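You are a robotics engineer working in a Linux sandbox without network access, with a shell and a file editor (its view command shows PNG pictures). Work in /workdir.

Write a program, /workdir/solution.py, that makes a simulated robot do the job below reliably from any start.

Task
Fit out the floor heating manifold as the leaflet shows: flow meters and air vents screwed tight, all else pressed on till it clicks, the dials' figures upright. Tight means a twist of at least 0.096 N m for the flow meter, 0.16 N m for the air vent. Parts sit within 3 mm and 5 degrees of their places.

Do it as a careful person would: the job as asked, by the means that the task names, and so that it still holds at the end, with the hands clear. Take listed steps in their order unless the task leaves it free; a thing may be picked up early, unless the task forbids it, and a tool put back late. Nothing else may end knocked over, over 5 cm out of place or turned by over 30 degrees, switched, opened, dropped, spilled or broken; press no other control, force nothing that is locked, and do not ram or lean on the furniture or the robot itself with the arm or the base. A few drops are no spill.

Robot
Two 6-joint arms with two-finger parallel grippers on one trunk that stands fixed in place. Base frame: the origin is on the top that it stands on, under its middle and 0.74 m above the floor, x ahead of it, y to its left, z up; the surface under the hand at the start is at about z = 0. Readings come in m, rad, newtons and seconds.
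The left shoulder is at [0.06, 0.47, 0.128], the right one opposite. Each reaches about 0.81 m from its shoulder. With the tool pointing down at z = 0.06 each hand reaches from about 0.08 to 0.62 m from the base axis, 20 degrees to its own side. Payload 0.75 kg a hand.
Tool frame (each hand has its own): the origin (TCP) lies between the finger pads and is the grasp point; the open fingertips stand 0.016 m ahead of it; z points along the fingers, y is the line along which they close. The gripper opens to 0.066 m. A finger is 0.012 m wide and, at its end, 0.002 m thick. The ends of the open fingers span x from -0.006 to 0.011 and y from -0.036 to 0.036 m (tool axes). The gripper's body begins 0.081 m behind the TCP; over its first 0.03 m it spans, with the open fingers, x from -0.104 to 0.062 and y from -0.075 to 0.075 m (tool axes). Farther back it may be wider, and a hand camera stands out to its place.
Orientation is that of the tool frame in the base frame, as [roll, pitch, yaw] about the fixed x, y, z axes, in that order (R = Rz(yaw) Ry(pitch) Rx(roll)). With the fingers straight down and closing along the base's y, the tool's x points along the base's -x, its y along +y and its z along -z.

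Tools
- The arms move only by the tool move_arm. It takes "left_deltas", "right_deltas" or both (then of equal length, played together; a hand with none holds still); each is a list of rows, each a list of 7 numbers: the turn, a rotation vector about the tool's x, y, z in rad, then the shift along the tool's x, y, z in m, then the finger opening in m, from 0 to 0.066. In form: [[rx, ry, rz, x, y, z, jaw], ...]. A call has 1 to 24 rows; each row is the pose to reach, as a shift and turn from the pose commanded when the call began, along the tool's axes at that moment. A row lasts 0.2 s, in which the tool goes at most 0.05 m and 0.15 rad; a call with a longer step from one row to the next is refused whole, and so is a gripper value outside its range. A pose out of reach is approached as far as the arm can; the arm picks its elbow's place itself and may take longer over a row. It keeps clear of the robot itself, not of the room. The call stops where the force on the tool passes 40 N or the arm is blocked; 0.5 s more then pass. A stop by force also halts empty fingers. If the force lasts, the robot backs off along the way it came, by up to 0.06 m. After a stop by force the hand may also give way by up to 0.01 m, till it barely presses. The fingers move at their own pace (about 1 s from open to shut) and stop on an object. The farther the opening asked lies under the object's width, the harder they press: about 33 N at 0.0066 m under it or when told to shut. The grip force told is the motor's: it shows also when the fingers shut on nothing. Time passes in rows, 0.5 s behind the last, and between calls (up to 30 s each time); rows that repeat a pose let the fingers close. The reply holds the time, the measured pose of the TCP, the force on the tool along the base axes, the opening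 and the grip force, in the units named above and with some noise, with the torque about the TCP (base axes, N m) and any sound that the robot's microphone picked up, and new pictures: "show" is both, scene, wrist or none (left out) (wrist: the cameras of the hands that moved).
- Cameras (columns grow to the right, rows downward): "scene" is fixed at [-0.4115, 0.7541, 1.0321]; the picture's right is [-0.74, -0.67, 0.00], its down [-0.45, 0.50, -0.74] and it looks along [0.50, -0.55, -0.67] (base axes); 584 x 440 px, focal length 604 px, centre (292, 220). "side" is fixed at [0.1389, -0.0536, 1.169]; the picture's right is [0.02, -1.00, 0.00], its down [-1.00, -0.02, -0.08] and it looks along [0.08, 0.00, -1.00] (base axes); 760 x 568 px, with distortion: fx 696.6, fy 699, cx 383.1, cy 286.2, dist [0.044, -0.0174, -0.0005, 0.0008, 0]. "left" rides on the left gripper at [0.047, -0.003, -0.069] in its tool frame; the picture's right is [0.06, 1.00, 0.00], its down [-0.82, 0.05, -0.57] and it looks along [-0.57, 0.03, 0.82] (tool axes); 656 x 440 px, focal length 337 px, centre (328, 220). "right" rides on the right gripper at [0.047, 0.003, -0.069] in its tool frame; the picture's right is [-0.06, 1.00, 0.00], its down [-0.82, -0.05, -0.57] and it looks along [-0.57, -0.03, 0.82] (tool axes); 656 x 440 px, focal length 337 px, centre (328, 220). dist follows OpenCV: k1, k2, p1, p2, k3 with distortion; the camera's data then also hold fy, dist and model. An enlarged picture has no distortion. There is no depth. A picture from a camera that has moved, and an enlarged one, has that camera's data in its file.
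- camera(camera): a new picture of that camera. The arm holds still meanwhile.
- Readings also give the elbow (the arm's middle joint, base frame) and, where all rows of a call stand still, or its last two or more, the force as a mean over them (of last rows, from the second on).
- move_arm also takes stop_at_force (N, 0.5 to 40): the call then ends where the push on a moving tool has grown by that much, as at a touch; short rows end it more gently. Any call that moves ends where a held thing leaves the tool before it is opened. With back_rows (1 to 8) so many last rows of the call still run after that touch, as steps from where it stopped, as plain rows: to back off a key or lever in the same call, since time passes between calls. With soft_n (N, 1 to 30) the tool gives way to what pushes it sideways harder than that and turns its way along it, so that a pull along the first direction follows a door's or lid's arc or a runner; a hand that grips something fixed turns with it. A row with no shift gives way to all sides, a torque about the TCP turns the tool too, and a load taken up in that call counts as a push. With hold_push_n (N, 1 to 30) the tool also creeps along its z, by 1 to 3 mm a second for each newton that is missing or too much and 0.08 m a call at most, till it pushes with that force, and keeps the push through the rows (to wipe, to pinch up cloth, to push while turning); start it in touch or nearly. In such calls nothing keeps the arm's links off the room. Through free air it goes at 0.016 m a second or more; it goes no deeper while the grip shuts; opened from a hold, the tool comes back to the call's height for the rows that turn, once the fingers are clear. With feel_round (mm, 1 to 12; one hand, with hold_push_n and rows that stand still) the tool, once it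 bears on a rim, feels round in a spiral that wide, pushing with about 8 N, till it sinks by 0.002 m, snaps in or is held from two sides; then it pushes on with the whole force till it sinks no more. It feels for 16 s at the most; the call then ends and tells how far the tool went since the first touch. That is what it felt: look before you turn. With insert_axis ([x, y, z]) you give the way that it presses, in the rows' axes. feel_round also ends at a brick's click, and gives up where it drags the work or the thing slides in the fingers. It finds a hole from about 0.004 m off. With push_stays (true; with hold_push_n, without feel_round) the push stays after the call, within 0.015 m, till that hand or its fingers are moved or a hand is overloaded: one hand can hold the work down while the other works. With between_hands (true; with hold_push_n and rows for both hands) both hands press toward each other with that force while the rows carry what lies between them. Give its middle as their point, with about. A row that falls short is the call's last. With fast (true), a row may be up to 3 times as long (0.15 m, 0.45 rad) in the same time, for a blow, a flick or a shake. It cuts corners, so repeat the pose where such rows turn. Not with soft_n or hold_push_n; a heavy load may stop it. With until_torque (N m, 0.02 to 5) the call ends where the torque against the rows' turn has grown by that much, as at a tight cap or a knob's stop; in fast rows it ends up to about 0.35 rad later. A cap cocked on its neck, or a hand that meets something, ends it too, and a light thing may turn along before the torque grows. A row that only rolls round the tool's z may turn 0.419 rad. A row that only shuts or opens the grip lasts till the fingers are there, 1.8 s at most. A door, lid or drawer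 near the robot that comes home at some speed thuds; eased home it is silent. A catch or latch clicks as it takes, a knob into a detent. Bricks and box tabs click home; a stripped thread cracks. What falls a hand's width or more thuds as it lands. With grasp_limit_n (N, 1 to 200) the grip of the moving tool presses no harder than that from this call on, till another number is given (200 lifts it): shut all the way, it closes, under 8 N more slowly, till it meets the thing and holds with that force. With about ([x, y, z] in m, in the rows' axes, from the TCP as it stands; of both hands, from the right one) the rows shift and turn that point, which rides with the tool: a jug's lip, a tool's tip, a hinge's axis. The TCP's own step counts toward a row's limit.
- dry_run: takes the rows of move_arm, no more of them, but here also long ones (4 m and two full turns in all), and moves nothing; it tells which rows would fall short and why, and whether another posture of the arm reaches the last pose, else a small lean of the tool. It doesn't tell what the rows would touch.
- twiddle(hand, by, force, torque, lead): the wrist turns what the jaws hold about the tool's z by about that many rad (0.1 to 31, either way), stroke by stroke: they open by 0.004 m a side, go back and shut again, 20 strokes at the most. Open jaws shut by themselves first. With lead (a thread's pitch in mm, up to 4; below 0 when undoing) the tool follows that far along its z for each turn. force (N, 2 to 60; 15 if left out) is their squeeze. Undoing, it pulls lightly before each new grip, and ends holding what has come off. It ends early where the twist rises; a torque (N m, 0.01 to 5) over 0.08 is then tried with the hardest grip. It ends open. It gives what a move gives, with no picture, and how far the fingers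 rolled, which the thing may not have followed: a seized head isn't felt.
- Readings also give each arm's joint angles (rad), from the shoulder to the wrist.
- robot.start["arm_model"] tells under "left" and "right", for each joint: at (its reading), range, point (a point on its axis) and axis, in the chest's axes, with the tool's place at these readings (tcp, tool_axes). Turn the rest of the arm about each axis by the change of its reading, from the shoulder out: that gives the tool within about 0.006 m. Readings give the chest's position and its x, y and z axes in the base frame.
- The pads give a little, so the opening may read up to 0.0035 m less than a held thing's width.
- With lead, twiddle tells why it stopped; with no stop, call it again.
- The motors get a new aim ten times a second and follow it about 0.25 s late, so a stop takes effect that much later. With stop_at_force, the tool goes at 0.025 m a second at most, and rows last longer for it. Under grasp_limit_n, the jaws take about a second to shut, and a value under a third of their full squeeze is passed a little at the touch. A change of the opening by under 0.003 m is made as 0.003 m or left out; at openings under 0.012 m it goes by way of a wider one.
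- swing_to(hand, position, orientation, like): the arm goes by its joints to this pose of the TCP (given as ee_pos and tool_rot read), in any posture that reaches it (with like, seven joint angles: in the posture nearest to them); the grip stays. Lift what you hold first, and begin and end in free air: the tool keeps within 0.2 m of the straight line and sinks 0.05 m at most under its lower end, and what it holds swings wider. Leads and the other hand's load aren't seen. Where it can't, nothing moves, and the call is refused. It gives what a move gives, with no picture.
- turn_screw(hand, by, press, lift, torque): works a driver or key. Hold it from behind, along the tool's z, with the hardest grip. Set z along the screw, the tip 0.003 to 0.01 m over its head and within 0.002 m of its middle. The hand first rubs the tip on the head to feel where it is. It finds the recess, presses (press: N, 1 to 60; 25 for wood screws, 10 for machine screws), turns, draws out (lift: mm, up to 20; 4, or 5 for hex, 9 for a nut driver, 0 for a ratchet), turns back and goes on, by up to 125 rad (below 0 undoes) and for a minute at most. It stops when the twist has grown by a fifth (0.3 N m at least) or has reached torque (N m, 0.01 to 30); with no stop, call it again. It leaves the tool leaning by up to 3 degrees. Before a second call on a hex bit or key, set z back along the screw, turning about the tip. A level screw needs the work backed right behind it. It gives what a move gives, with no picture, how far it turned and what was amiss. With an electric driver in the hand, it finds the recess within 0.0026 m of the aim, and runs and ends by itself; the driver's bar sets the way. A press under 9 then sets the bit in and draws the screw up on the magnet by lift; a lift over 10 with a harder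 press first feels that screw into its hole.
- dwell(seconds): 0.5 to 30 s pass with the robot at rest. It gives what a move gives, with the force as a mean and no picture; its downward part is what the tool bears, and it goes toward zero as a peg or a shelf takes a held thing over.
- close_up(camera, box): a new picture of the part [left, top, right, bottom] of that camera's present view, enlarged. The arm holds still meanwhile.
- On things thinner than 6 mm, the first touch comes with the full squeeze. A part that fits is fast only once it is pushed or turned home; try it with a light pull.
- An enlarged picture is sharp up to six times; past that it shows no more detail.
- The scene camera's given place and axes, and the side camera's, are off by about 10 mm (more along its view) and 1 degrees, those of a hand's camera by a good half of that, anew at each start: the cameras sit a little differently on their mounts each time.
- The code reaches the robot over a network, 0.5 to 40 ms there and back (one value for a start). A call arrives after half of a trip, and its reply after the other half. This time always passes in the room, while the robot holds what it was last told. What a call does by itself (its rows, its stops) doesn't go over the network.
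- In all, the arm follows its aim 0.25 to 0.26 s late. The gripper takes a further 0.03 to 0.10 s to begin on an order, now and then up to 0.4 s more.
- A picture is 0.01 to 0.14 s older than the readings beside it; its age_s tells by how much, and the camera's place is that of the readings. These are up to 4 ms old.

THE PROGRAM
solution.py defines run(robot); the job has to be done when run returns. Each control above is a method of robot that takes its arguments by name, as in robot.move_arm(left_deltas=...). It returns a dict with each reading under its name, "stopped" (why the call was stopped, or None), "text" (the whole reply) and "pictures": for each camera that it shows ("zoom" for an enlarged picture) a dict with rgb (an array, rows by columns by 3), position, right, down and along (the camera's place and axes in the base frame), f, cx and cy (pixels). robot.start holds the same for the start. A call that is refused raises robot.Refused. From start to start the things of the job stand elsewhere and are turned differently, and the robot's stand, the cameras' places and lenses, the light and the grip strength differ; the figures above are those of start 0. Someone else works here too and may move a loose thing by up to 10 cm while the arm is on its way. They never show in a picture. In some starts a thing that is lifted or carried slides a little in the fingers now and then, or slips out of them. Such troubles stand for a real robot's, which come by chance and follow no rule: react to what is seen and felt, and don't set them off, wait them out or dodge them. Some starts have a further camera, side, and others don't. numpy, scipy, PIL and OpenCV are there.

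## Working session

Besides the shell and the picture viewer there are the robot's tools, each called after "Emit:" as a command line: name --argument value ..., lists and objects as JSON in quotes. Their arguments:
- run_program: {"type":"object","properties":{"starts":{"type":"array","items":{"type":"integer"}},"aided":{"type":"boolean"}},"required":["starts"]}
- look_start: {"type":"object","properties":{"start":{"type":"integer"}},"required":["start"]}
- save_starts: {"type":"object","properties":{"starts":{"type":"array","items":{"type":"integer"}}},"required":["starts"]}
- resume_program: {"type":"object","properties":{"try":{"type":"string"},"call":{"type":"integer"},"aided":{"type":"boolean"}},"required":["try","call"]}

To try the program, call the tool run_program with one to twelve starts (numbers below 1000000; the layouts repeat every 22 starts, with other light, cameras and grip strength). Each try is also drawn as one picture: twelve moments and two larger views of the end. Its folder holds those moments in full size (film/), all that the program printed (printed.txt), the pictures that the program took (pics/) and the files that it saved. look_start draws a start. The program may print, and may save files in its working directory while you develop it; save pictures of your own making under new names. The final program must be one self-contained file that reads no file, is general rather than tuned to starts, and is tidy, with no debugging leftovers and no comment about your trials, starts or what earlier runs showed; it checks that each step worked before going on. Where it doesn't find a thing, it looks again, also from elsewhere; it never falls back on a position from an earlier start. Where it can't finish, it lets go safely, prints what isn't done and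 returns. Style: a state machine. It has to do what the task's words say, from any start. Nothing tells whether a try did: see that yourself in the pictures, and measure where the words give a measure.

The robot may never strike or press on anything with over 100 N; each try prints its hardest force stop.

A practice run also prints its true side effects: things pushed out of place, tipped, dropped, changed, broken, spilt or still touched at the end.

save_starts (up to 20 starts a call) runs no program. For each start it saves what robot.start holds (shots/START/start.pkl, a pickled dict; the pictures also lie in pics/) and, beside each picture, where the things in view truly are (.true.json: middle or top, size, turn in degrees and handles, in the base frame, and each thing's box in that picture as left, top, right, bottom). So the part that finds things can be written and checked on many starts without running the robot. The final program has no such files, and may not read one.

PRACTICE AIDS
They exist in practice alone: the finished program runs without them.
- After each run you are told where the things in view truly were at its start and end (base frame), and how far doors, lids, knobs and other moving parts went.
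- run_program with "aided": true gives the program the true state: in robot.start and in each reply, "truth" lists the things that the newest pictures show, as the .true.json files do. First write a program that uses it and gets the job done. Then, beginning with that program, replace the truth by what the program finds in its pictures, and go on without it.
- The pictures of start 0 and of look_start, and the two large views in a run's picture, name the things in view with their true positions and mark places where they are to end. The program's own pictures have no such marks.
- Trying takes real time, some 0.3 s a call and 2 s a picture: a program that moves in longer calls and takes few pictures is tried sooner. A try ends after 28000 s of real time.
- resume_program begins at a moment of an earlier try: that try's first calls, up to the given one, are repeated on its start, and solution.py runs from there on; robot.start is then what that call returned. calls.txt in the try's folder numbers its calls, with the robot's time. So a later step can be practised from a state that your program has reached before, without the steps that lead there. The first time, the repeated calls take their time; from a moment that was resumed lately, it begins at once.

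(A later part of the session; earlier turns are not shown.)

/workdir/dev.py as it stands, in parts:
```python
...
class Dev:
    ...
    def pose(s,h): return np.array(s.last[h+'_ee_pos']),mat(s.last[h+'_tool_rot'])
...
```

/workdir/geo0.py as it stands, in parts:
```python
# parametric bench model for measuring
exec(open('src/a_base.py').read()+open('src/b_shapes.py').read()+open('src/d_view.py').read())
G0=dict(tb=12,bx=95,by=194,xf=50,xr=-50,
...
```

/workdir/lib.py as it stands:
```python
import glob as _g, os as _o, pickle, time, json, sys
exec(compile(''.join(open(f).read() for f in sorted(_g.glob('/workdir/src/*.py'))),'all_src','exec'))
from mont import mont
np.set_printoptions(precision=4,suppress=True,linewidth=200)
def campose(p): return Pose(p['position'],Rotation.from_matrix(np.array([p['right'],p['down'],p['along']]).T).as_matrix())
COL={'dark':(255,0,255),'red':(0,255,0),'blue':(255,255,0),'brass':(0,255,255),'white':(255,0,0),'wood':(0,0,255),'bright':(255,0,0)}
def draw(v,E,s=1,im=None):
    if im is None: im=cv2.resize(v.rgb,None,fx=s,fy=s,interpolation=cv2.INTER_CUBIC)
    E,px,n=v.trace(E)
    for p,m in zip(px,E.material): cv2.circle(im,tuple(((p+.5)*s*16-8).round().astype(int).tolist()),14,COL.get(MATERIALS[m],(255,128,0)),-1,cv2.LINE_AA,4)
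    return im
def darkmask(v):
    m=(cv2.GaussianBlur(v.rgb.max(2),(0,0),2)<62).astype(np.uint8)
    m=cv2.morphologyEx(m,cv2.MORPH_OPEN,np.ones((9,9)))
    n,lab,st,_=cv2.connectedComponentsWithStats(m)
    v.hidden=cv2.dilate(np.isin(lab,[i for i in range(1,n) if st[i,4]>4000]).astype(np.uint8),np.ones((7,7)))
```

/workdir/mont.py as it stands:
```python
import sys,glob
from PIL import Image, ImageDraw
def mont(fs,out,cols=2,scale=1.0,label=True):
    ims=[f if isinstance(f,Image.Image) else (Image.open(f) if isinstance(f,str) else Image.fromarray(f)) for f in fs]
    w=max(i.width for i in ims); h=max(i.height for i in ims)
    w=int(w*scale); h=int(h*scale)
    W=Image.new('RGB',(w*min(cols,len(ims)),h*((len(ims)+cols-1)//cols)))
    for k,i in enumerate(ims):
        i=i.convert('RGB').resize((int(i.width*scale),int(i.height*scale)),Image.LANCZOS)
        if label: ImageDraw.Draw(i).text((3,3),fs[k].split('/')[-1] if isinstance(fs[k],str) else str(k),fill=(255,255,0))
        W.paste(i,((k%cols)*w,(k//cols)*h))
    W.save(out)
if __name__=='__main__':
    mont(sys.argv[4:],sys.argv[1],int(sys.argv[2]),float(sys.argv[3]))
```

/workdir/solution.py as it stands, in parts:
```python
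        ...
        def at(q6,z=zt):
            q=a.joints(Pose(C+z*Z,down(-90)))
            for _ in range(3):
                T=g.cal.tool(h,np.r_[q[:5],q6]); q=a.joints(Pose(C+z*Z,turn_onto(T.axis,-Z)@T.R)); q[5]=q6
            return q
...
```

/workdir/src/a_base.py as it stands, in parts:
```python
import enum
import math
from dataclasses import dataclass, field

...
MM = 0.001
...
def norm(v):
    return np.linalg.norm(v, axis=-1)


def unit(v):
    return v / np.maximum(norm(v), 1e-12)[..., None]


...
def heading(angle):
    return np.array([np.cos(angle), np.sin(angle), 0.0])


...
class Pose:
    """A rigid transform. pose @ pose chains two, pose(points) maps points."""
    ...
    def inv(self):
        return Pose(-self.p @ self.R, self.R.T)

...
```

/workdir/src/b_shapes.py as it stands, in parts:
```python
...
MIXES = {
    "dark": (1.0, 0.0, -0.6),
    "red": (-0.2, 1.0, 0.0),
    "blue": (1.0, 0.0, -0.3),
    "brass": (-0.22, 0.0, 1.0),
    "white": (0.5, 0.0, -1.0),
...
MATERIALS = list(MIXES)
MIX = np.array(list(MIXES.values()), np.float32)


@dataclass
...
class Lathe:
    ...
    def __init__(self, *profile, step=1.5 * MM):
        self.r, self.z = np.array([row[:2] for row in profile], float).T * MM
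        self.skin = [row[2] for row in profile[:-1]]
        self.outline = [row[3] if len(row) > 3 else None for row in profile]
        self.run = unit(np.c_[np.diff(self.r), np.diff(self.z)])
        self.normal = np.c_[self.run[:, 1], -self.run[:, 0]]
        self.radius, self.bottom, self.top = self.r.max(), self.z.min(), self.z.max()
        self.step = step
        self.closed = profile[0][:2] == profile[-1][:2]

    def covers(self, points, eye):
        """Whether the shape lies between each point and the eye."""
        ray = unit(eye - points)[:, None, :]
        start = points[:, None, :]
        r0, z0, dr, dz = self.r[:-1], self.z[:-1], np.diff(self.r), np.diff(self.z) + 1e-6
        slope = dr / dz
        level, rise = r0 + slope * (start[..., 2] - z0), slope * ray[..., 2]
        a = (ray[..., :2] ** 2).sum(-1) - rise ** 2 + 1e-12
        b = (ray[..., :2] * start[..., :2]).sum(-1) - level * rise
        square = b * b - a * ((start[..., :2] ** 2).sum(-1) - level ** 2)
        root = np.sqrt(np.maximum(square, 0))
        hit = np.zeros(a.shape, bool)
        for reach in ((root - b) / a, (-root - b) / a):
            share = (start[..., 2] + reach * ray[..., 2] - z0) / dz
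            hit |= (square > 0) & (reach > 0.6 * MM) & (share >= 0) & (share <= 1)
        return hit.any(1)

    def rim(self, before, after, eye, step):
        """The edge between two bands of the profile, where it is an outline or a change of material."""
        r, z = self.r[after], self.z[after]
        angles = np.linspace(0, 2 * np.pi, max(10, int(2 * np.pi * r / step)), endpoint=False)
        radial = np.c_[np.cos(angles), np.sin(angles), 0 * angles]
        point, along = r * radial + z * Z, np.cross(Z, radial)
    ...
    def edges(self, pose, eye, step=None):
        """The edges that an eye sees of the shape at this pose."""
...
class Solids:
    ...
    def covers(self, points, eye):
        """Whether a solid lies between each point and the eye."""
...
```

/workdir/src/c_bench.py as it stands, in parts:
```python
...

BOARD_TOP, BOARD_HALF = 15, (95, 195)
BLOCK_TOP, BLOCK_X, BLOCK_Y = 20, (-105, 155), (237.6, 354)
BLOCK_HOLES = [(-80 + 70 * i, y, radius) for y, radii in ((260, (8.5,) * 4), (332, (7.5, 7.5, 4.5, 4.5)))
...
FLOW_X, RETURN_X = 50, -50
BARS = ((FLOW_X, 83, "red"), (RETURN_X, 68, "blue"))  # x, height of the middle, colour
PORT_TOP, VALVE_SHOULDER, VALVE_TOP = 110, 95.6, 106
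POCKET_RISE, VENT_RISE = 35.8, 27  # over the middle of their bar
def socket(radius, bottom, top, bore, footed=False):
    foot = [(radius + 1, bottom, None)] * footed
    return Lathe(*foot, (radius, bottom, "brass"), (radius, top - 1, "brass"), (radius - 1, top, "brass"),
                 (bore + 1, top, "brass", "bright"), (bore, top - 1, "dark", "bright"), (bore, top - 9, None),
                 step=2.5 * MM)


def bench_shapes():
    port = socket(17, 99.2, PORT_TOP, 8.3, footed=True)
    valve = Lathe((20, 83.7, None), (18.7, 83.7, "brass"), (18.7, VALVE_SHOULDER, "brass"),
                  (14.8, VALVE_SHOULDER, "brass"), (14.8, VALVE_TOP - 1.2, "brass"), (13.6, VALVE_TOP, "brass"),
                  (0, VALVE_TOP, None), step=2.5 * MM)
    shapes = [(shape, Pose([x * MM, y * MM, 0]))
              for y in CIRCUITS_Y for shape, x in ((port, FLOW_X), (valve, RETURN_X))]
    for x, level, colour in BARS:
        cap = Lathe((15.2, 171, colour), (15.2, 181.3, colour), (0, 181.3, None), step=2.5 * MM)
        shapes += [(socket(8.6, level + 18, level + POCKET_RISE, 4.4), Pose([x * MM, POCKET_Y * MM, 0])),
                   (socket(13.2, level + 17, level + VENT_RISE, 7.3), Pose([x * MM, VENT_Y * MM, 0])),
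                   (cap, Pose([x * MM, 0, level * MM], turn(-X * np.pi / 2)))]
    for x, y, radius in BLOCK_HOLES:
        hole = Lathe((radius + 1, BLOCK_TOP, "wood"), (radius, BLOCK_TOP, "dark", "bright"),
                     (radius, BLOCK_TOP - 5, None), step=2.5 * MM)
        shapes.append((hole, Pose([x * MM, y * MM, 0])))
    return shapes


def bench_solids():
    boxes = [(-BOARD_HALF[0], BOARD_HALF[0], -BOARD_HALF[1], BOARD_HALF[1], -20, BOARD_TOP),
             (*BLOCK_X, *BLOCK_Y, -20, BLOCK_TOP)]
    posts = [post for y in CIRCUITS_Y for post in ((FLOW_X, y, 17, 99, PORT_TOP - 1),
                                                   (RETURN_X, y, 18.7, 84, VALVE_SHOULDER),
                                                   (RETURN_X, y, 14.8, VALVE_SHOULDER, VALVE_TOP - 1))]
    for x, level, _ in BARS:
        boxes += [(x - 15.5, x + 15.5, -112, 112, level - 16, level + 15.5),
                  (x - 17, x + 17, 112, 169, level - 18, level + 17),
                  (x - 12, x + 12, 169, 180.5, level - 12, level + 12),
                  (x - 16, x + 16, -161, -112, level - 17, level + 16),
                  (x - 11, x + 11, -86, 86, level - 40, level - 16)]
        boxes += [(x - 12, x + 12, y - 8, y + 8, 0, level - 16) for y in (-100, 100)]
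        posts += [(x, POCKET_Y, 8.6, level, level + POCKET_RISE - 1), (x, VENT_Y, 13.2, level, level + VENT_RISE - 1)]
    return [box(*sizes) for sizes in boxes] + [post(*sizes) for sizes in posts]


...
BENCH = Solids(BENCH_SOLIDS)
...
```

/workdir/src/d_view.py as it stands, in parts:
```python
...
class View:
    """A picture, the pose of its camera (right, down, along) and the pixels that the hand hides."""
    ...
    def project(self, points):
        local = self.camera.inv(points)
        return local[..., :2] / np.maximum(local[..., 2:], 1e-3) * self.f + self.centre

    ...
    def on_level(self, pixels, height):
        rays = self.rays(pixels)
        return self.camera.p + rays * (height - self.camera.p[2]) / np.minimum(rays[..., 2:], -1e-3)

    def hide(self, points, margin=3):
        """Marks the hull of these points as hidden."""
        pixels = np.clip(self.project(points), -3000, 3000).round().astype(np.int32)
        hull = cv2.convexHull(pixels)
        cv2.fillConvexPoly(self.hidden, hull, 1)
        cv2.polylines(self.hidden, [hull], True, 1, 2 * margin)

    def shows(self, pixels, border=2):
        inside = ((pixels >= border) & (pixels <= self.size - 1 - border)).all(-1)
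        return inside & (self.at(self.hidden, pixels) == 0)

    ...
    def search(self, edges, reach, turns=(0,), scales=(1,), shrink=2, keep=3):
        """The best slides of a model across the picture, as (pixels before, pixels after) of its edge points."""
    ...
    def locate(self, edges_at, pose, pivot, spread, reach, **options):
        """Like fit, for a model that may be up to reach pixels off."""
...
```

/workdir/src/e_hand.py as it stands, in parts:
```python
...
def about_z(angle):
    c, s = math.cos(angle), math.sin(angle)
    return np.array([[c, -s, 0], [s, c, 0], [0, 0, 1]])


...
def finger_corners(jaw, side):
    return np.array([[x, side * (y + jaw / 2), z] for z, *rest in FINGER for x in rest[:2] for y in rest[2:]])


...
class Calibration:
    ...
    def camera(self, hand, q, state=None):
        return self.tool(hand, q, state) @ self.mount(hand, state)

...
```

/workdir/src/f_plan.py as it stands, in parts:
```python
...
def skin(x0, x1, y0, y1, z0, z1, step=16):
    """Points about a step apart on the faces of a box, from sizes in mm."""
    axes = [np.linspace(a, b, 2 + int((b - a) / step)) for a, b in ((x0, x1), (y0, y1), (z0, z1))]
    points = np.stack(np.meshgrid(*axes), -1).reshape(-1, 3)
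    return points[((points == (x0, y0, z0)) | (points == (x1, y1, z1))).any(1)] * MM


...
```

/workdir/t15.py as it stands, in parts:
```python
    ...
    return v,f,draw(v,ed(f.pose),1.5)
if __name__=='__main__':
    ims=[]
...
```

```bash
cd /workdir; for s in 3 25; do echo == $s; sed -n '/travel/,$p' runs/014_start$s/dev.txt | grep -E "turn|now|press| jaw at|Error" | tail -62 | python3 -c "
import sys,re
for l in sys.stdin:
    m=re.search(r'turn (\S+) lag (\S+) at \[(.*?)\] F \[(.*?)\] T \[(.*?)\] jaw (\S+) (\S+)(.*)',l)
    if m: print(' ',m[2],m[4].split()[2],m[5].split()[2],m[8].strip(),end='|')
    elif 'now' in l: print('\n'+l.strip()[:70],end='')
    elif 'press' in l: print('\n'+l.strip()[:120])
"; done
```

```text
== 3

now [ 49.5353  75.1639 102.487 ] [-0.0388  0.0169  0.9991]
now [ 49.8589  75.565  102.1801] [-0.0208  0.036   0.9991]
67.4 l press at [ 50.2  75.  149. ] F [-0.1 -0.4 10. ] T [0.19, 0.15, -0.03] jaw 0.0144 32.6
  0.0080 10.8 0.03 |  0.0053 6.4 0.02 |  0.0073 5.4 0.04 |  0.0090 6. 0.04 |  0.0073 3.7 0.02 |  0.0087 3. 0.0 |  0.0073 3.2 0.01 |
now [ 49.6262  75.0658 101.1588] [-0.0372  0.0165  0.9992]
now [ 49.7563  75.7667 100.9637] [-0.0184  0.0295  0.9994]
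84.2 l press at [ 50.7  74.8 149.8] F [-4.7  5.  -0.2] T [-0.05, -0.05, 0.04] jaw 0.0144 33.0
  0.0064 -0.5 -0.02 |  0.0056 2.2 0.04 |  0.0113 4. 0.03 |  0.0063 -0.1 0.01 |  0.0089 0.1 -0.01 |  0.0087 2. 0.03 |  0.0093 2.7 0.02 |
now [49.2914 75.285  99.439 ] [-0.0308  0.0138  0.9994]
now [49.7237 75.9937 98.5134] [-0.019   0.0258  0.9995]
98.9 l press at [ 50.2  75.6 149.8] F [ 1.1 -1.4  6.7] T [0.18, 0.13, 0.0] jaw 0.0144 33.1
  0.0033 8.9 0.03 |  0.0107 4.8 0.03 |  0.0238 3.5 0.17 |  0.0315 2.7 0.25 |  0.0285 2.9 0.22 |  0.0306 3.1 0.23 |  0.0528 0.7 0.44 |
now [49.3845 75.2235 98.6694] [-0.0337  0.0148  0.9993]
now [49.7149 75.7886 98.5427] [-0.0166  0.0274  0.9995]
116.9 l press at [ 50.2  75.7 150.1] F [ 0.3 -0.5  1. ] T [0.22, 0.14, 0.02] jaw 0.0144 33.0
  0.0200 0.2 0.13 |  0.0320 0.5 0.27 |  0.0209 -0.4 0.23 |  0.0324 0.1 0.25 |  0.0259 -0.1 0.18 |  0.0340 0.3 0.22 |  0.0287 0.2 0.26 |
now [49.2463 75.3589 98.471 ] [-0.0287  0.0112  0.9995]
now [49.5714 75.9232 98.2228] [-0.0162  0.025   0.9996]
134.7 l press at [ 49.7  76.4 147.1] F [-0.5  0.2  4.6] T [0.03, 0.08, 0.04] jaw 0.0144 33.0
  0.0198 2.5 0.14 |  0.0433 0.6 0.37 |  0.0176 -0.1 0.13 |  0.0337 7. 0.26 |  0.0259 1.8 0.16 |  0.0287 -0.9 0.26 |  0.0747 -0.2 0.68 |
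now [49.3834 75.1919 99.16  ] [-0.0342  0.0135  0.9993]
now [49.5736 75.8711 97.9281] [-0.0156  0.0261  0.9995]== 25

now [ 49.6443  75.1582 102.9373] [-0.0311  0.015   0.9994]
now [ 49.9356  75.3487 102.9329] [-0.0178  0.0326  0.9993]
72.6 l press at [ 49.4  76.2 149.6] F [ 4.4 -4.9  3.6] T [0.13, 0.23, 0.0] jaw 0.0152 7.0
  0.0110 -0.2 0.05 |  0.0099 -3. 0.04 |  0.0089 -1.6 0.04 |  0.0062 0.5 0.01 |  0.0056 0.8 0.04 |  0.0084 -0.5 0.05 |  0.0060 1.1 0.02 |
now [ 49.5801  75.1944 101.099 ] [-0.0283  0.0119  0.9995]
now [ 49.7601  75.466  101.4376] [-0.0131  0.0275  0.9995]
88.9 l press at [ 49.9  75.4 147.9] F [ 0.9 -1.4 10. ] T [0.14, 0.17, -0.01] jaw 0.0154 7.5
  0.0048 6. 0.06 |  0.0105 2.3 0.08 |  0.0063 1.2 0.02 |  0.0084 2.4 0.02 |  0.0098 6.5 0.02 |  0.0040 3.3 0.0 |  0.0086 5.2 0.01 |
now [49.4443 75.1883 99.7794] [-0.0259  0.0145  0.9996]
now [49.7427 75.6282 99.6218] [-0.0136  0.0272  0.9995]
105.9 l press at [ 50.1  74.3 151.3] F [ 3.3 -3.4  1.5] T [0.14, 0.11, 0.04] jaw 0.0152 5.6
  0.0049 0.4 0.0 |  0.0034 0.4 0.01 |  0.0127 0.1 0.06 |  0.0054 0.3 0.01 |  0.0150 0.6 0.12 |  0.0147 -0.4 0.1 |  0.0155 0. 0.1 |
now [49.3872 75.281  98.6416] [-0.0242  0.0121  0.9996]
now [49.7959 75.5923 99.0788] [-0.0133  0.0261  0.9996]
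122.5 l press at [ 49.9  74.9 151.8] F [ 0.9 -0.2  1.8] T [0.17, 0.04, -0.03] jaw 0.015 8.6
  0.0080 0.7 0.08 |  0.0150 5. 0.17 |  0.0187 0.1 0.03 |  0.0041 2.3 0.01 |  0.0110 -0.3 0.09 |  0.0144 -0.4 0.04 |  0.0131 -0.6 0.08 |
now [49.4435 75.2136 98.7614] [-0.0245  0.0108  0.9996]
now [49.728  75.6789 98.9318] [-0.0137  0.0253  0.9996]
142.1 l press at [ 49.3  77.2 150.1] F [ 3.8 -5.3  3. ] T [0.18, 0.09, 0.0] jaw 0.0152 6.6
  0.0081 1.2 0.03 |  0.0236 -7.2 0.19 |  0.0581 -13.8 0.58 |  0.0031 0.6 0.04 |  0.0083 2. 0.03 |  0.0064 -3.7 0.15 |  0.0125 0.5 0.1 |
now [49.4185 75.1982 99.0653] [-0.0296  0.0119  0.9995]
now [49.7699 75.5932 98.9206] [-0.0139  0.0275  0.9995]
```

```bash
cd /workdir; python3 - <<'E'
from lib import *
V=pickle.load(open('views.pkl','rb'))
print(V[0].keys(), V[0]['bench'])
for i in range(0,40): 
    v=V[i]; print(i,v['h'][0],(v['cam'][0]*1e3).round(),v['cam'][1][:,2].round(2),end=' | ')
mont([V[i]['pic']['rgb'] for i in (0,20,41,61,82,100)],'v/a.png',2,1)
E
```

```text
dict_keys(['s', 'h', 'pic', 'cam', 'tool', 'jaw', 'share', 'count', 'bench']) [ 0.3572 -0.0752  0.0027 -0.016 ]
0 l [ 77. 490. 187.] [-0.44 -0.84 -0.31] | 1 l [-161.  456.  277.] [ 0.61 -0.39 -0.69] | 2 l [-134.  363.  255.] [ 0.47 -0.43 -0.77] | 3 l [-45. 174. 247.] [ 0.07 -0.36 -0.93] | 4 l [-211.   77.  181.] [ 0.7  -0.64 -0.32] | 5 l [-128.  132.  292.] [ 0.49 -0.27 -0.83] | 6 l [ 41. 280. 268.] [ 0.1  -0.8  -0.59] | 7 l [-53. 210. 252.] [ 0.05  0.25 -0.97] | 8 l [-128.  424.  192.] [ 0.61 -0.64 -0.46] | 9 l [-63. 315. 296.] [ 0.42 -0.17 -0.89] | 10 l [ -6. 468. 255.] [-0.03 -0.58 -0.81] | 11 l [-22. 144. 252.] [ 0.27 -0.64 -0.72] | 12 l [-39.  79. 279.] [ 0.44  0.38 -0.81] | 13 l [-193.  109.  282.] [ 0.58  0.3  -0.76] | 14 l [-124.  131.  188.] [ 0.79 -0.4  -0.45] | 15 l [-12.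 186. 242.] [ 0.43 -0.36 -0.83] | 16 l [-83. 421. 292.] [ 0.1 -0.7 -0.7] | 17 l [-186.  246.  234.] [ 0.63  0.38 -0.68] | 18 l [ -5. 362. 271.] [-0.07 -0.52 -0.85] | 19 l [-101.  129.  282.] [ 0.14 -0.77 -0.62] | 20 r [-33.  -2. 220.] [ 0.31 -0.74 -0.59] | 21 r [-136.  -38.  282.] [ 0.27  0.3  -0.91] | 22 r [-43. -27. 263.] [ 0.09  0.53 -0.85] | 23 r [   5. -112.  244.] [-0.2   0.24 -0.95] | 24 r [-152.   67.  202.] [ 0.87 -0.25 -0.42] | 25 r [ -91. -117.  212.] [ 0.72 -0.05 -0.69] | 26 r [-110.    8.  234.] [ 0.5  -0.25 -0.83] | 27 r [-130.  -51.  266.] [ 0.68  0.16 -0.72] | 28 r [-103.  -27.  275.] [ 0.45 -0.3  -0.84] | 29 r [-57. -41. 223.] [ 0.63  0.09 -0.77] | 30 r [-114.  -15.  222.] [ 0.47 -0.47 -0.75] | 31 r [-64. -70. 236.] [ 0.6  -0.01 -0.8 ] | 32 r [-140. -146.  226.] [ 0.16  0.84 -0.51] | 33 r [-66.  45. 223.] [ 0.59 -0.17 -0.79] | 34 r [-181.    2.  255.] [ 0.72  0.14 -0.68] | 35 r [-53.  42. 275.] [ 0.53 -0.31 -0.79] | 36 r [-146. -125.  270.] [ 0.34  0.18 -0.92] | 37 r [-206.  -26.  246.] [ 0.67 -0.22 -0.7 ] | 38 r [ -31. -219.  271.] [-0.29  0.31 -0.91] | 39 r [-75.   8. 197.] [ 0.61  0.18 -0.77] | 
```

View /workdir/v/a.png

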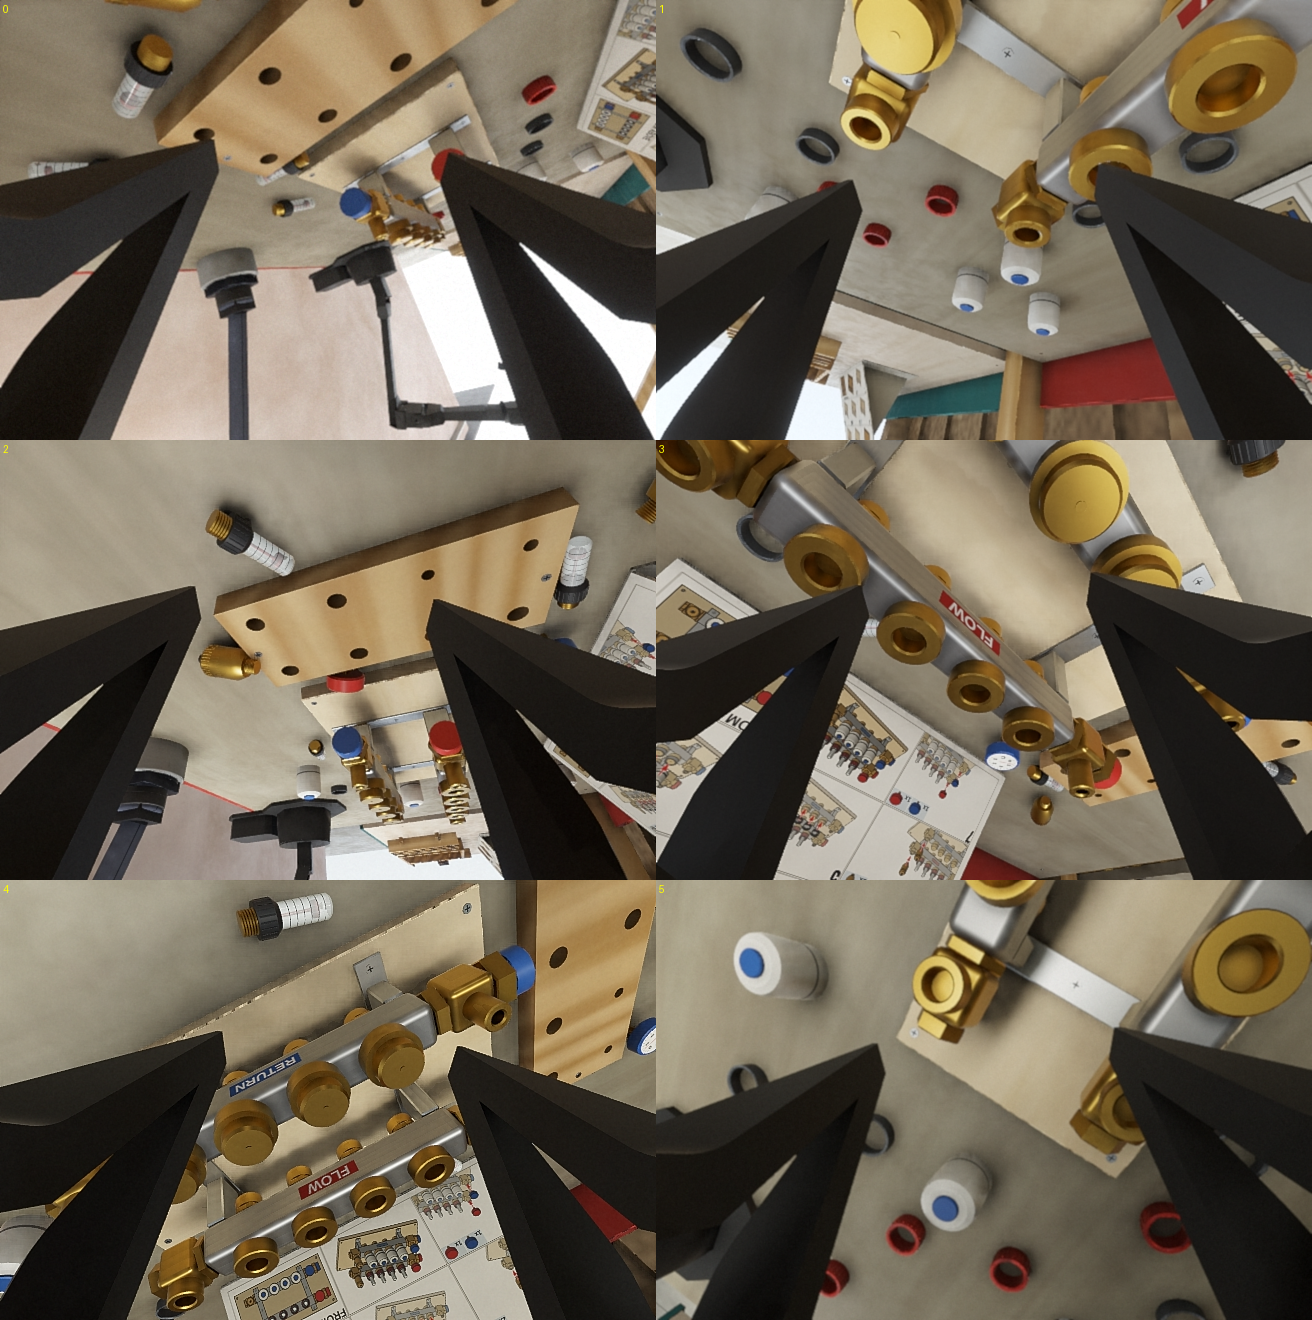

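```bash
cd /workdir; cat > t22.py <<'E'
from lib import *
V=pickle.load(open('views.pkl','rb'))
SH={'collar':COLLAR_SHAPE,'ring':RING_SHAPE,'actuator':ACTUATOR_SHAPE}
def mk(d):
    v=View(d['pic'],Pose(*d['cam']))
    T=Pose(*d['tool'])
    for k in(-1,1): v.hide(T(finger_corners(d['jaw'],k)),4)
    return v
def things(s): return json.load(open(f'shots/{s%22}/pics/000_side.true.json'))['things']
if __name__=='__main__':
  print({t['name']:t['size'] for t in things(1)})
  for s in range(1,7):
    D=[d for d in V if d['s']==s]; b=D[-1]['bench']; B=Pose(b[:3],about_z(b[3]))
    D=[d for d in D[3:20]+D[23:] if d['share']>.7 and d['count']>300]; W=[mk(d) for d in D]
    out=[]
    for t in things(s):
        k=t['name'].split()[-1]
        if k not in SH: continue
        sh=SH[k]; c=B.inv(t['centre']); c[2]=sh.top/2-.002
        A=np.zeros((3,3)); r=np.zeros(3); n=0; sc=[]; L=[]
        for v in W:
            if not v.shows(v.project(c+.02*np.r_[np.eye(3),-np.eye(3)])).all() or BENCH.covers(c+.02*np.r_[np.eye(3)[:2],-np.eye(3)[:2]],v.camera.p).any() or norm(c-v.camera.p)>.42: continue
            f=v.locate(lambda P: sh.edges(P,v.camera.p),Pose(c-sh.top/2*Z),c,np.diag([1e-4]*3+[.008]*3),20,keep=1)
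            if f.share<.75: continue
            p=f.pose(sh.top/2*Z); u=unit(p-v.camera.p); M=np.eye(3)-np.outer(u,u); A+=M; r+=M@p; n+=1; L.append((v.camera.p,p,M))
        if n>=4 and np.linalg.eigvalsh(A)[0]>.15:
            p=np.linalg.solve(A,r); out.append((k,n,((p-sh.top/2*Z)*1e3).round(1),round(np.mean([norm(p-e)/norm(q-e) for e,q,M in L]),3),round(np.mean([norm(M@(q-p)) for e,q,M in L])*1e3,2)))
    print(s,b); [print('  ',*o) for o in out]
E
python3 t22.py
```

```text
{'flow meter': [0.024, 0.024, 0.062], 'locking collar': [0.033, 0.033, 0.016], 'adapter ring': [0.036, 0.036, 0.012], 'valve actuator': [0.044, 0.044, 0.052]}
1 [ 0.3571 -0.0752  0.0028 -0.0159]
2 [ 0.3674 -0.1213  0.0028  0.    ]
3 [ 0.3157  0.0282  0.0028 -0.0051]
4 [ 0.3198  0.0287 -0.0004 -0.0098]
   ring 4 [ 178.5 -222.2   -3.1] 0.989 0.23
5 [ 0.3691 -0.1168  0.0028  0.0105]
   collar 4 [-165.   -17.9   -2.1] 0.983 0.5
6 [ 0.3604 -0.1211  0.0026 -0.0065]
```

```bash
cd /workdir; sed -i 's/c+.02\*np.r_\[np.eye(3),-np.eye(3)\]/c+.008*np.r_[np.eye(3),-np.eye(3)]/; s/f.share<.75/f.share<.6/; s/n>=4 and np.linalg.eigvalsh(A)\[0\]>.15/n>=3 and np.linalg.eigvalsh(A)[0]>.08/; s/>.42/>.5/; s/,20,keep=1/,30,keep=2/' t22.py; python3 t22.py
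```

```text
{'flow meter': [0.024, 0.024, 0.062], 'locking collar': [0.033, 0.033, 0.016], 'adapter ring': [0.036, 0.036, 0.012], 'valve actuator': [0.044, 0.044, 0.052]}
1 [ 0.3571 -0.0752  0.0028 -0.0159]
2 [ 0.3674 -0.1213  0.0028  0.    ]
   actuator 3 [-187.9  -74.7   -1.8] 1.008 0.09
   ring 3 [ 148.9 -121.8   -2.2] 0.991 0.15
3 [ 0.3157  0.0282  0.0028 -0.0051]
   ring 3 [ 147.2 -139.4   -3.4] 0.992 0.16
   actuator 3 [-198.7 -195.4   -2.9] 1.012 0.34
4 [ 0.3198  0.0287 -0.0004 -0.0098]
   ring 4 [-153.3 -220.9   -3.2] 0.983 0.39
   collar 4 [144.3  -0.1  -2.3] 0.982 0.11
   collar 5 [  95.7 -265.2   -3.3] 0.985 0.54
   ring 5 [ 178.5 -222.2   -3.2] 0.988 0.21
5 [ 0.3691 -0.1168  0.0028  0.0105]
   collar 6 [-164.8  -18.2   -1.8] 0.982 0.63
   collar 3 [135.2  31.2  -2.2] 0.99 0.39
   actuator 4 [148.3 -87.2  -2. ] 1.004 0.22
6 [ 0.3604 -0.1211  0.0026 -0.0065]
   collar 4 [-168.6   38.4   -2.6] 0.986 0.24
```

```bash
cd /workdir; python3 - <<'E'
import pickle
V=pickle.load(open('views.pkl','rb'))
for d in V:
    d['cam']=(d['cam'][0]+[0,0,.0024],d['cam'][1]); d['tool']=(d['tool'][0]+[0,0,.0024],d['tool'][1]); d['bench']=d['bench']-[0,0,.0024,0]
pickle.dump(V,open('views.pkl','wb'))
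s=open('src/c_bench.py').read()
s=s.replace("BOARD_TOP, BOARD_HALF = 15,","BOARD_TOP, BOARD_HALF = 17.4,").replace("BLOCK_Y = 20, (","BLOCK_Y = 22.4, (")
s=s.replace('(FLOW_X, 83, "red"), (RETURN_X, 68, "blue")','(FLOW_X, 85.4, "red"), (RETURN_X, 70.4, "blue")').replace("= 110, 95.6, 106","= 112.4, 98, 108.4")
s=s.replace("socket(17, 99.2,","socket(17, 101.6,").replace("(20, 83.7, None), (18.7, 83.7,","(20, 86.1, None), (18.7, 86.1,").replace("(FLOW_X, y, 17, 99,","(FLOW_X, y, 17, 101,").replace("18.7, 84, VALVE","18.7, 86, VALVE")
open('src/c_bench.py','w').write(s)
s=open('src/b_shapes.py').read()
s=s.replace('''        self.closed = profile[0][:2] == profile[-1][:2]
''','''        self.closed = profile[0][:2] == profile[-1][:2]
        self.hull = np.array([r * heading(k * np.pi / 6) + z * Z for k in range(12) for r, z in zip(self.r, self.z)])

    @functools.cached_property
    def dots(self):
        """Points spread evenly over the surface, their normals and their materials."""
        lengths = np.hypot(np.diff(self.r), np.diff(self.z))
        dots = []
        for band, length in enumerate(lengths):
            count = int(np.pi * (self.r[band] + self.r[band + 1]) * length / DOT_SPACING ** 2)
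            for k in range(count):
                radial, run = heading(2.4 * k), (0.1 + 0.8 * (k + 0.5) / count) * length * self.run[band]
                dots.append(((self.r[band] + run[0]) * radial + (self.z[band] + run[1]) * Z,
                             self.normal[band, 0] * radial + self.normal[band, 1] * Z, MATERIALS.index(self.skin[band])))
        return [np.array(column) for column in zip(*dots)]

    def seen_dots(self, pose, eye):
        """The dots that an eye sees, their materials and the area in the picture plane that each stands for."""
        (points, normals, materials), eye = self.dots, pose.inv(eye)
        facing = (unit(eye - points) * normals).sum(1)
        keep = facing > 0.25
        keep[keep] = ~self.covers(points[keep], eye)
        return pose(points[keep]), materials[keep], facing[keep]
''')
s=s.replace("MIX = np.array(list(MIXES.values()), np.float32)\n","MIX = np.array(list(MIXES.values()), np.float32)\nDOT_SPACING = 3 * MM\n")
open('src/b_shapes.py','w').write(s)
s=open('src/a_base.py').read()
s=s.replace("import enum\n","import enum\nimport functools\n")
open('src/a_base.py','w').write(s)
E
cat > t23.py <<'E'
from t22 import *
def table_colour(v):
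    px=np.stack(np.meshgrid(np.arange(4,656,8),np.arange(4,440,8)),-1).reshape(-1,2).astype(float)
    P=v.on_level(px,0); ok=v.shows(px)&(np.abs(P[:,1]+.05)<.6)&(P[:,0]>-.35)&(P[:,0]<.18); ok[ok]=~BENCH.covers(P[ok],v.camera.p)
    return np.median(v.at(v.rgb,px[ok]),0) if ok.sum()>100 else None
def feat(v):
    t=table_colour(v)
    if t is None: return None,None
    l=np.log((cv2.GaussianBlur(v.rgb.astype(np.float32),(0,0),.8)+8)/(t+8))
    return np.dstack([l[...,0]-l[...,1],l[...,2]-l[...,1],l.mean(2)]),t
if __name__=='__main__':
  out=[]
  for i in (0,20,41,61,82,100,130,170,215):
    v=mk(V[i]); F,t=feat(v); print(t)
    out+=[v.rgb,np.clip(128+np.dstack([F[...,0]*300,F[...,2]*120,F[...,1]*300]),0,255).astype(np.uint8)]
  mont(out[:16],'v/a.png',4,.7)
E
python3 t23.py
```

```text
[135. 123. 102.]
[139. 132. 116.]
[163. 153. 134.]
[147. 140. 125.]
[144.  137.5 119. ]
[128. 121. 103.]
[151.  145.  122.5]
[233. 220. 198.]
[153. 141. 127.]
```

View /workdir/v/a.png

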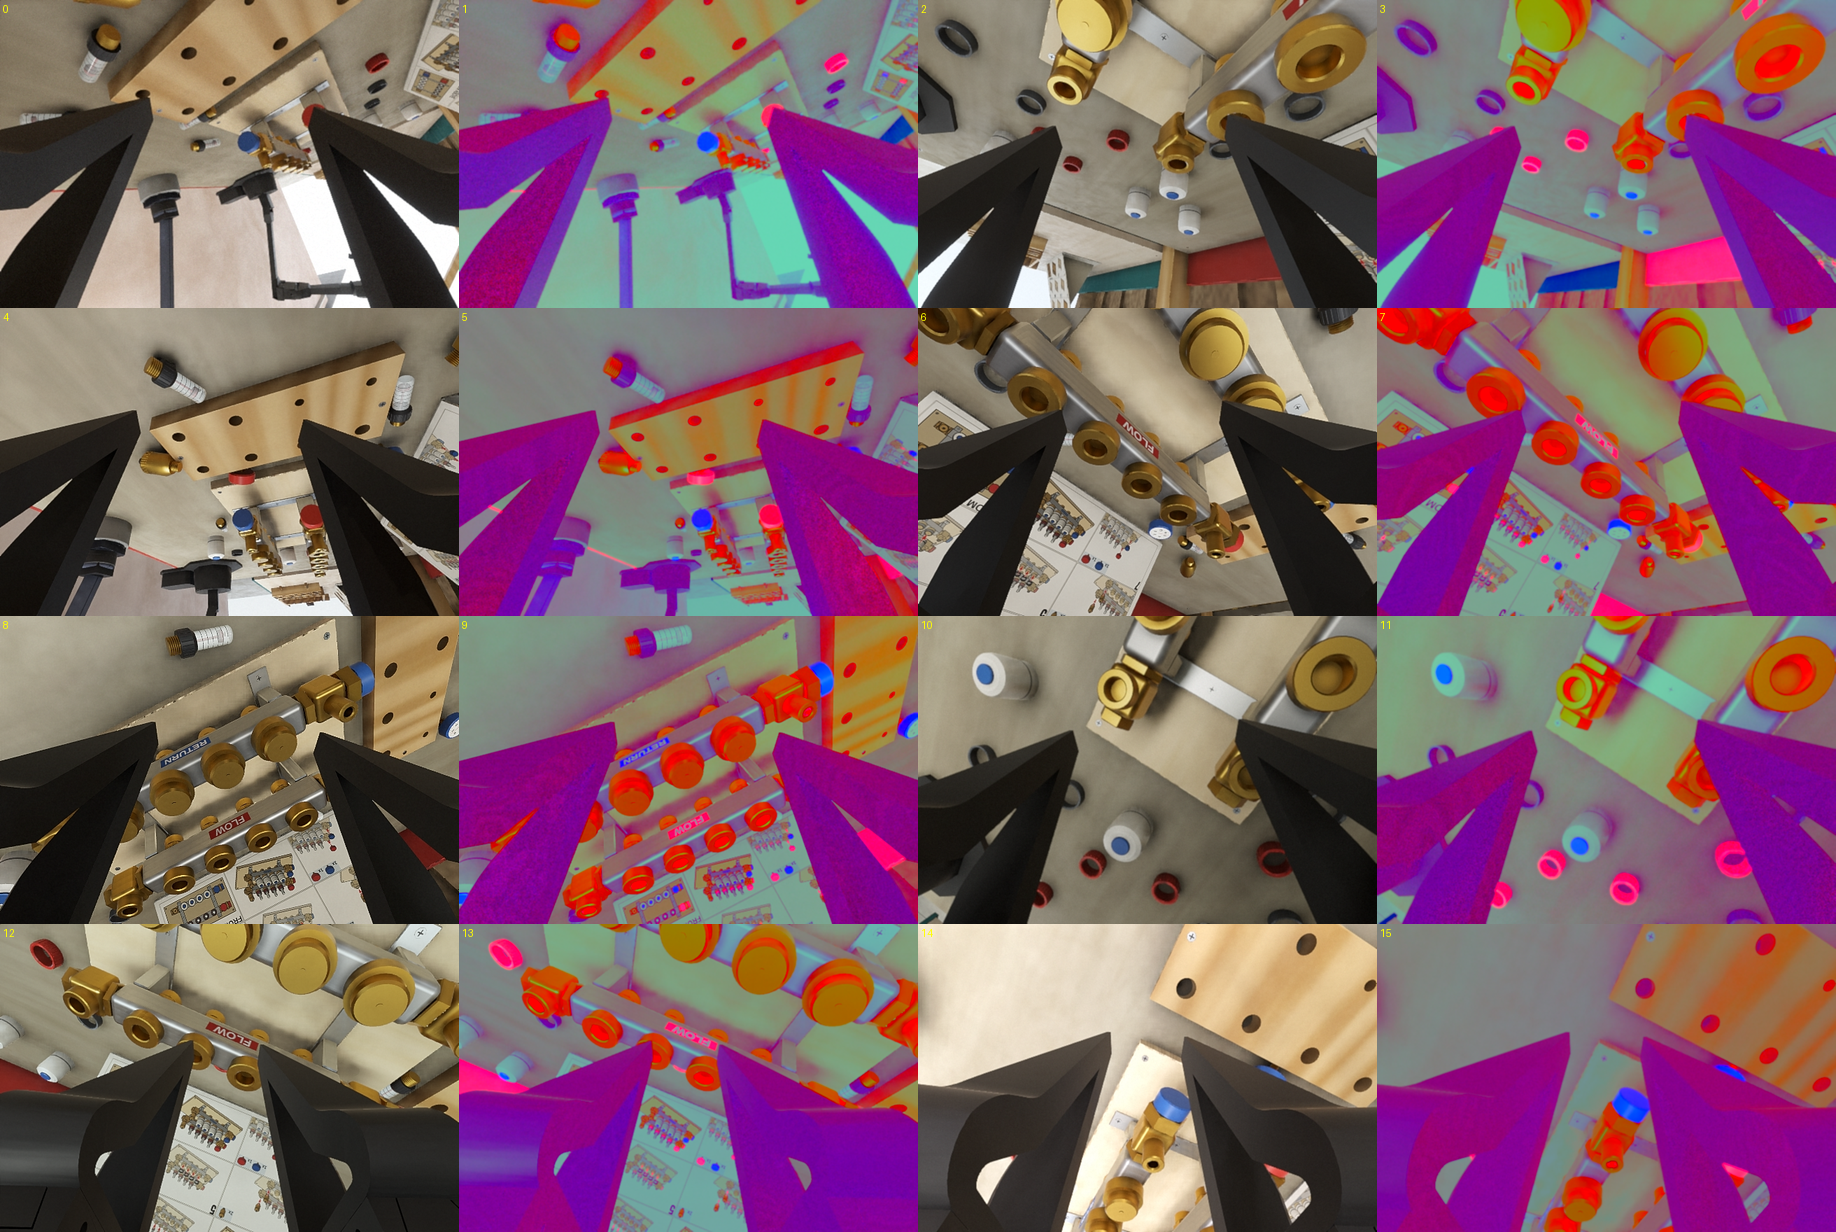

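```bash
cd /workdir; cat > t24.py <<'E'
from t23 import *
from collections import defaultdict
S=defaultdict(list)
for s in range(1,7):
    D=[d for d in V if d['s']==s]; b=D[-1]['bench']; B=Pose(b[:3],about_z(b[3]))
    for d in D[3:20]+D[23:]:
        if d['share']<.7: continue
        v=mk(d); F,t=feat(v)
        if F is None: continue
        for t in things(s):
            k=t['name'].split()[-1]
            if k not in SH: continue
            sh=SH[k]; c=B.inv(t['centre']); c[2]=sh.top/2
            if not v.shows(v.project(c+.012*np.r_[np.eye(3),-np.eye(3)])).all() or BENCH.covers(c+.02*np.r_[np.eye(3)[:2],-np.eye(3)[:2]],v.camera.p).any() or norm(c-v.camera.p)>.45: continue
            f=v.locate(lambda P: sh.edges(P,v.camera.p),Pose(c-sh.top/2*Z),c,np.diag([1e-4]*3+[.008,.008,.001]),24,keep=1)
            if f.share<.7: continue
            p,m,w=sh.seen_dots(f.pose,v.camera.p); px=v.project(p); ok=v.shows(px)
            for x,mm in zip(v.at(F,px[ok]),m[ok]): S[k,MATERIALS[mm]].append(x)
            ring=v.project(f.pose(np.array([heading(a)*(sh.radius+.006) for a in np.arange(24)/3.8]))); hull=cv2.convexHull(v.project(f.pose(sh.hull)).astype(np.float32))
            S['near','table']+=[v.at(F,q) for q in ring if v.shows(q) and cv2.pointPolygonTest(hull,tuple(map(float,q)),True)<-2]
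        for sh,P in BENCH_SHAPES[:14]:
            if 'brass' in sh.skin:
                p=P(np.array([heading(a)*(sh.r[2]-.002)+Z*sh.top for a in range(6)])); px=v.project(p); S['bench','brass']+=list(v.at(F,px[v.shows(px)]))
        px=np.random.rand(60,2)*[656,440]; P=v.on_level(px,0); ok=v.shows(px)&(np.abs(P[:,1]+.05)<.5)&(P[:,0]>-.3)&(P[:,0]<.18); ok[ok]=~BENCH.covers(P[ok],v.camera.p); S['far','table']+=list(v.at(F,px[ok]))
for k,x in S.items():
    x=np.array(x); print(k,len(x)); 
    for i,n in enumerate('abL'): print('    ',n,np.percentile(x[:,i],[2,10,30,50,70,90,98]).round(2))
pickle.dump(dict(S),open('colours.pkl','wb'))
E
python3 t24.py
```

```text
('bench', 'brass') 4521
     a [-0.03  0.02  0.12  0.17  0.22  0.29  0.37]
     b [-1.   -0.8  -0.65 -0.57 -0.43 -0.07  0.07]
     L [-1.22 -0.9  -0.6  -0.39 -0.16  0.13  0.36]
('far', 'table') 2166
     a [-0.05 -0.02 -0.01 -0.    0.01  0.02  0.26]
     b [-0.19 -0.04 -0.01  0.    0.01  0.03  0.12]
     L [-1.04 -0.35 -0.09 -0.    0.04  0.12  0.27]
('ring', 'dark') 4274
     a [-0.08 -0.07 -0.05 -0.04 -0.02 -0.    0.02]
     b [-0.02  0.01  0.06  0.09  0.11  0.14  0.15]
     L [-1.66 -1.43 -1.22 -1.05 -0.81 -0.34 -0.19]
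('near', 'table') 1609
     a [-0.01 -0.01  0.    0.01  0.02  0.03  0.05]
     b [-0.07 -0.05 -0.03 -0.02 -0.01  0.    0.02]
     L [-0.49 -0.37 -0.22 -0.15 -0.1  -0.04  0.02]
('collar', 'red') 7253
     a [0.35 0.54 0.76 0.88 0.97 1.07 1.16]
     b [-0.13 -0.1  -0.08 -0.06 -0.04  0.01  0.06]
     L [-1.58 -1.39 -1.2  -1.04 -0.83 -0.38 -0.15]
('actuator', 'white') 5998
     a [-0.07 -0.05 -0.04 -0.03 -0.02 -0.    0.02]
     b [-0.    0.03  0.06  0.08  0.1   0.13  0.15]
     L [-0.43 -0.22  0.01  0.13  0.27  0.43  0.49]
('actuator', 'dark') 183
     a [-0.04 -0.03 -0.02 -0.01 -0.    0.01  0.05]
     b [-0.04  0.01  0.04  0.05  0.06  0.08  0.09]
     L [-0.67 -0.58 -0.44 -0.34 -0.27 -0.14 -0.03]
('actuator', 'blue') 718
     a [-0.69 -0.63 -0.53 -0.48 -0.34 -0.14 -0.08]
     b [0.19 0.29 0.49 0.58 0.62 0.67 0.7 ]
     L [-0.51 -0.46 -0.33 -0.29 -0.2   0.02  0.23]
```

```bash
cd /workdir; python3 - <<'E'
from lib import *
Zs=pickle.load(open('zooms.pkl','rb')); print(type(Zs),len(Zs)); z=Zs[0] if isinstance(Zs,list) else list(Zs.values())[0]; print(type(z), z.keys() if hasattr(z,'keys') else len(z))
E
ls v | head -80; ls runs/00[3457]*/pics runs/008*/pics | head -70 | tr '\n' ' '
```

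```text
<class 'list'> 31
<class 'tuple'> 5
a.png
b.png
c.png
o0.png
o1.png
side0.png
side1.png
runs/003_start1/pics: 000_left.json 000_left.png 000_right.json 000_right.png 000_scene.json 000_scene.png 000_side.json 000_side.png 001_zoom.json 001_zoom.png 002_zoom.json 002_zoom.png 003_zoom.json 003_zoom.png 004_zoom.json 004_zoom.png 005_zoom.json 005_zoom.png 006_zoom.json 006_zoom.png 007_zoom.json 007_zoom.png 008_zoom.json 008_zoom.png 009_zoom.json 009_zoom.png 010_zoom.json 010_zoom.png  runs/004_start1/pics: 000_left.json 000_left.png 000_right.json 000_right.png 000_scene.json 000_scene.png 000_side.json 000_side.png 002_left.json 002_left.png  runs/005_start1/pics: 000_left.json 000_left.png 000_right.json 000_right.png 000_scene.json 000_scene.png 000_side.json 000_side.png 002_left.json 002_left.png 004_left.json 004_left.png 007_left.json 007_left.png 010_left.json 010_left.png 012_left.json 012_left.png 014_left.json 014_left.png 016_right.json 016_right.png 019_right.json 019_right.png 021_right.json 021_right.png 023_right.json 
```

```bash
cd /workdir; python3 - <<'E'
from lib import *
Zs=pickle.load(open('zooms.pkl','rb'))
print([type(x) for x in Zs[0]])
ims=[]
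for z in Zs:
    for x in z:
        if isinstance(x,dict) and 'rgb' in x: ims.append(x['rgb']); break
print(len(ims)); mont(ims,'v/a.png',8,.3)
E
```

```text
[<class 'str'>, <class 'int'>, <class 'dict'>, <class 'numpy.ndarray'>, <class 'numpy.ndarray'>]
31
```

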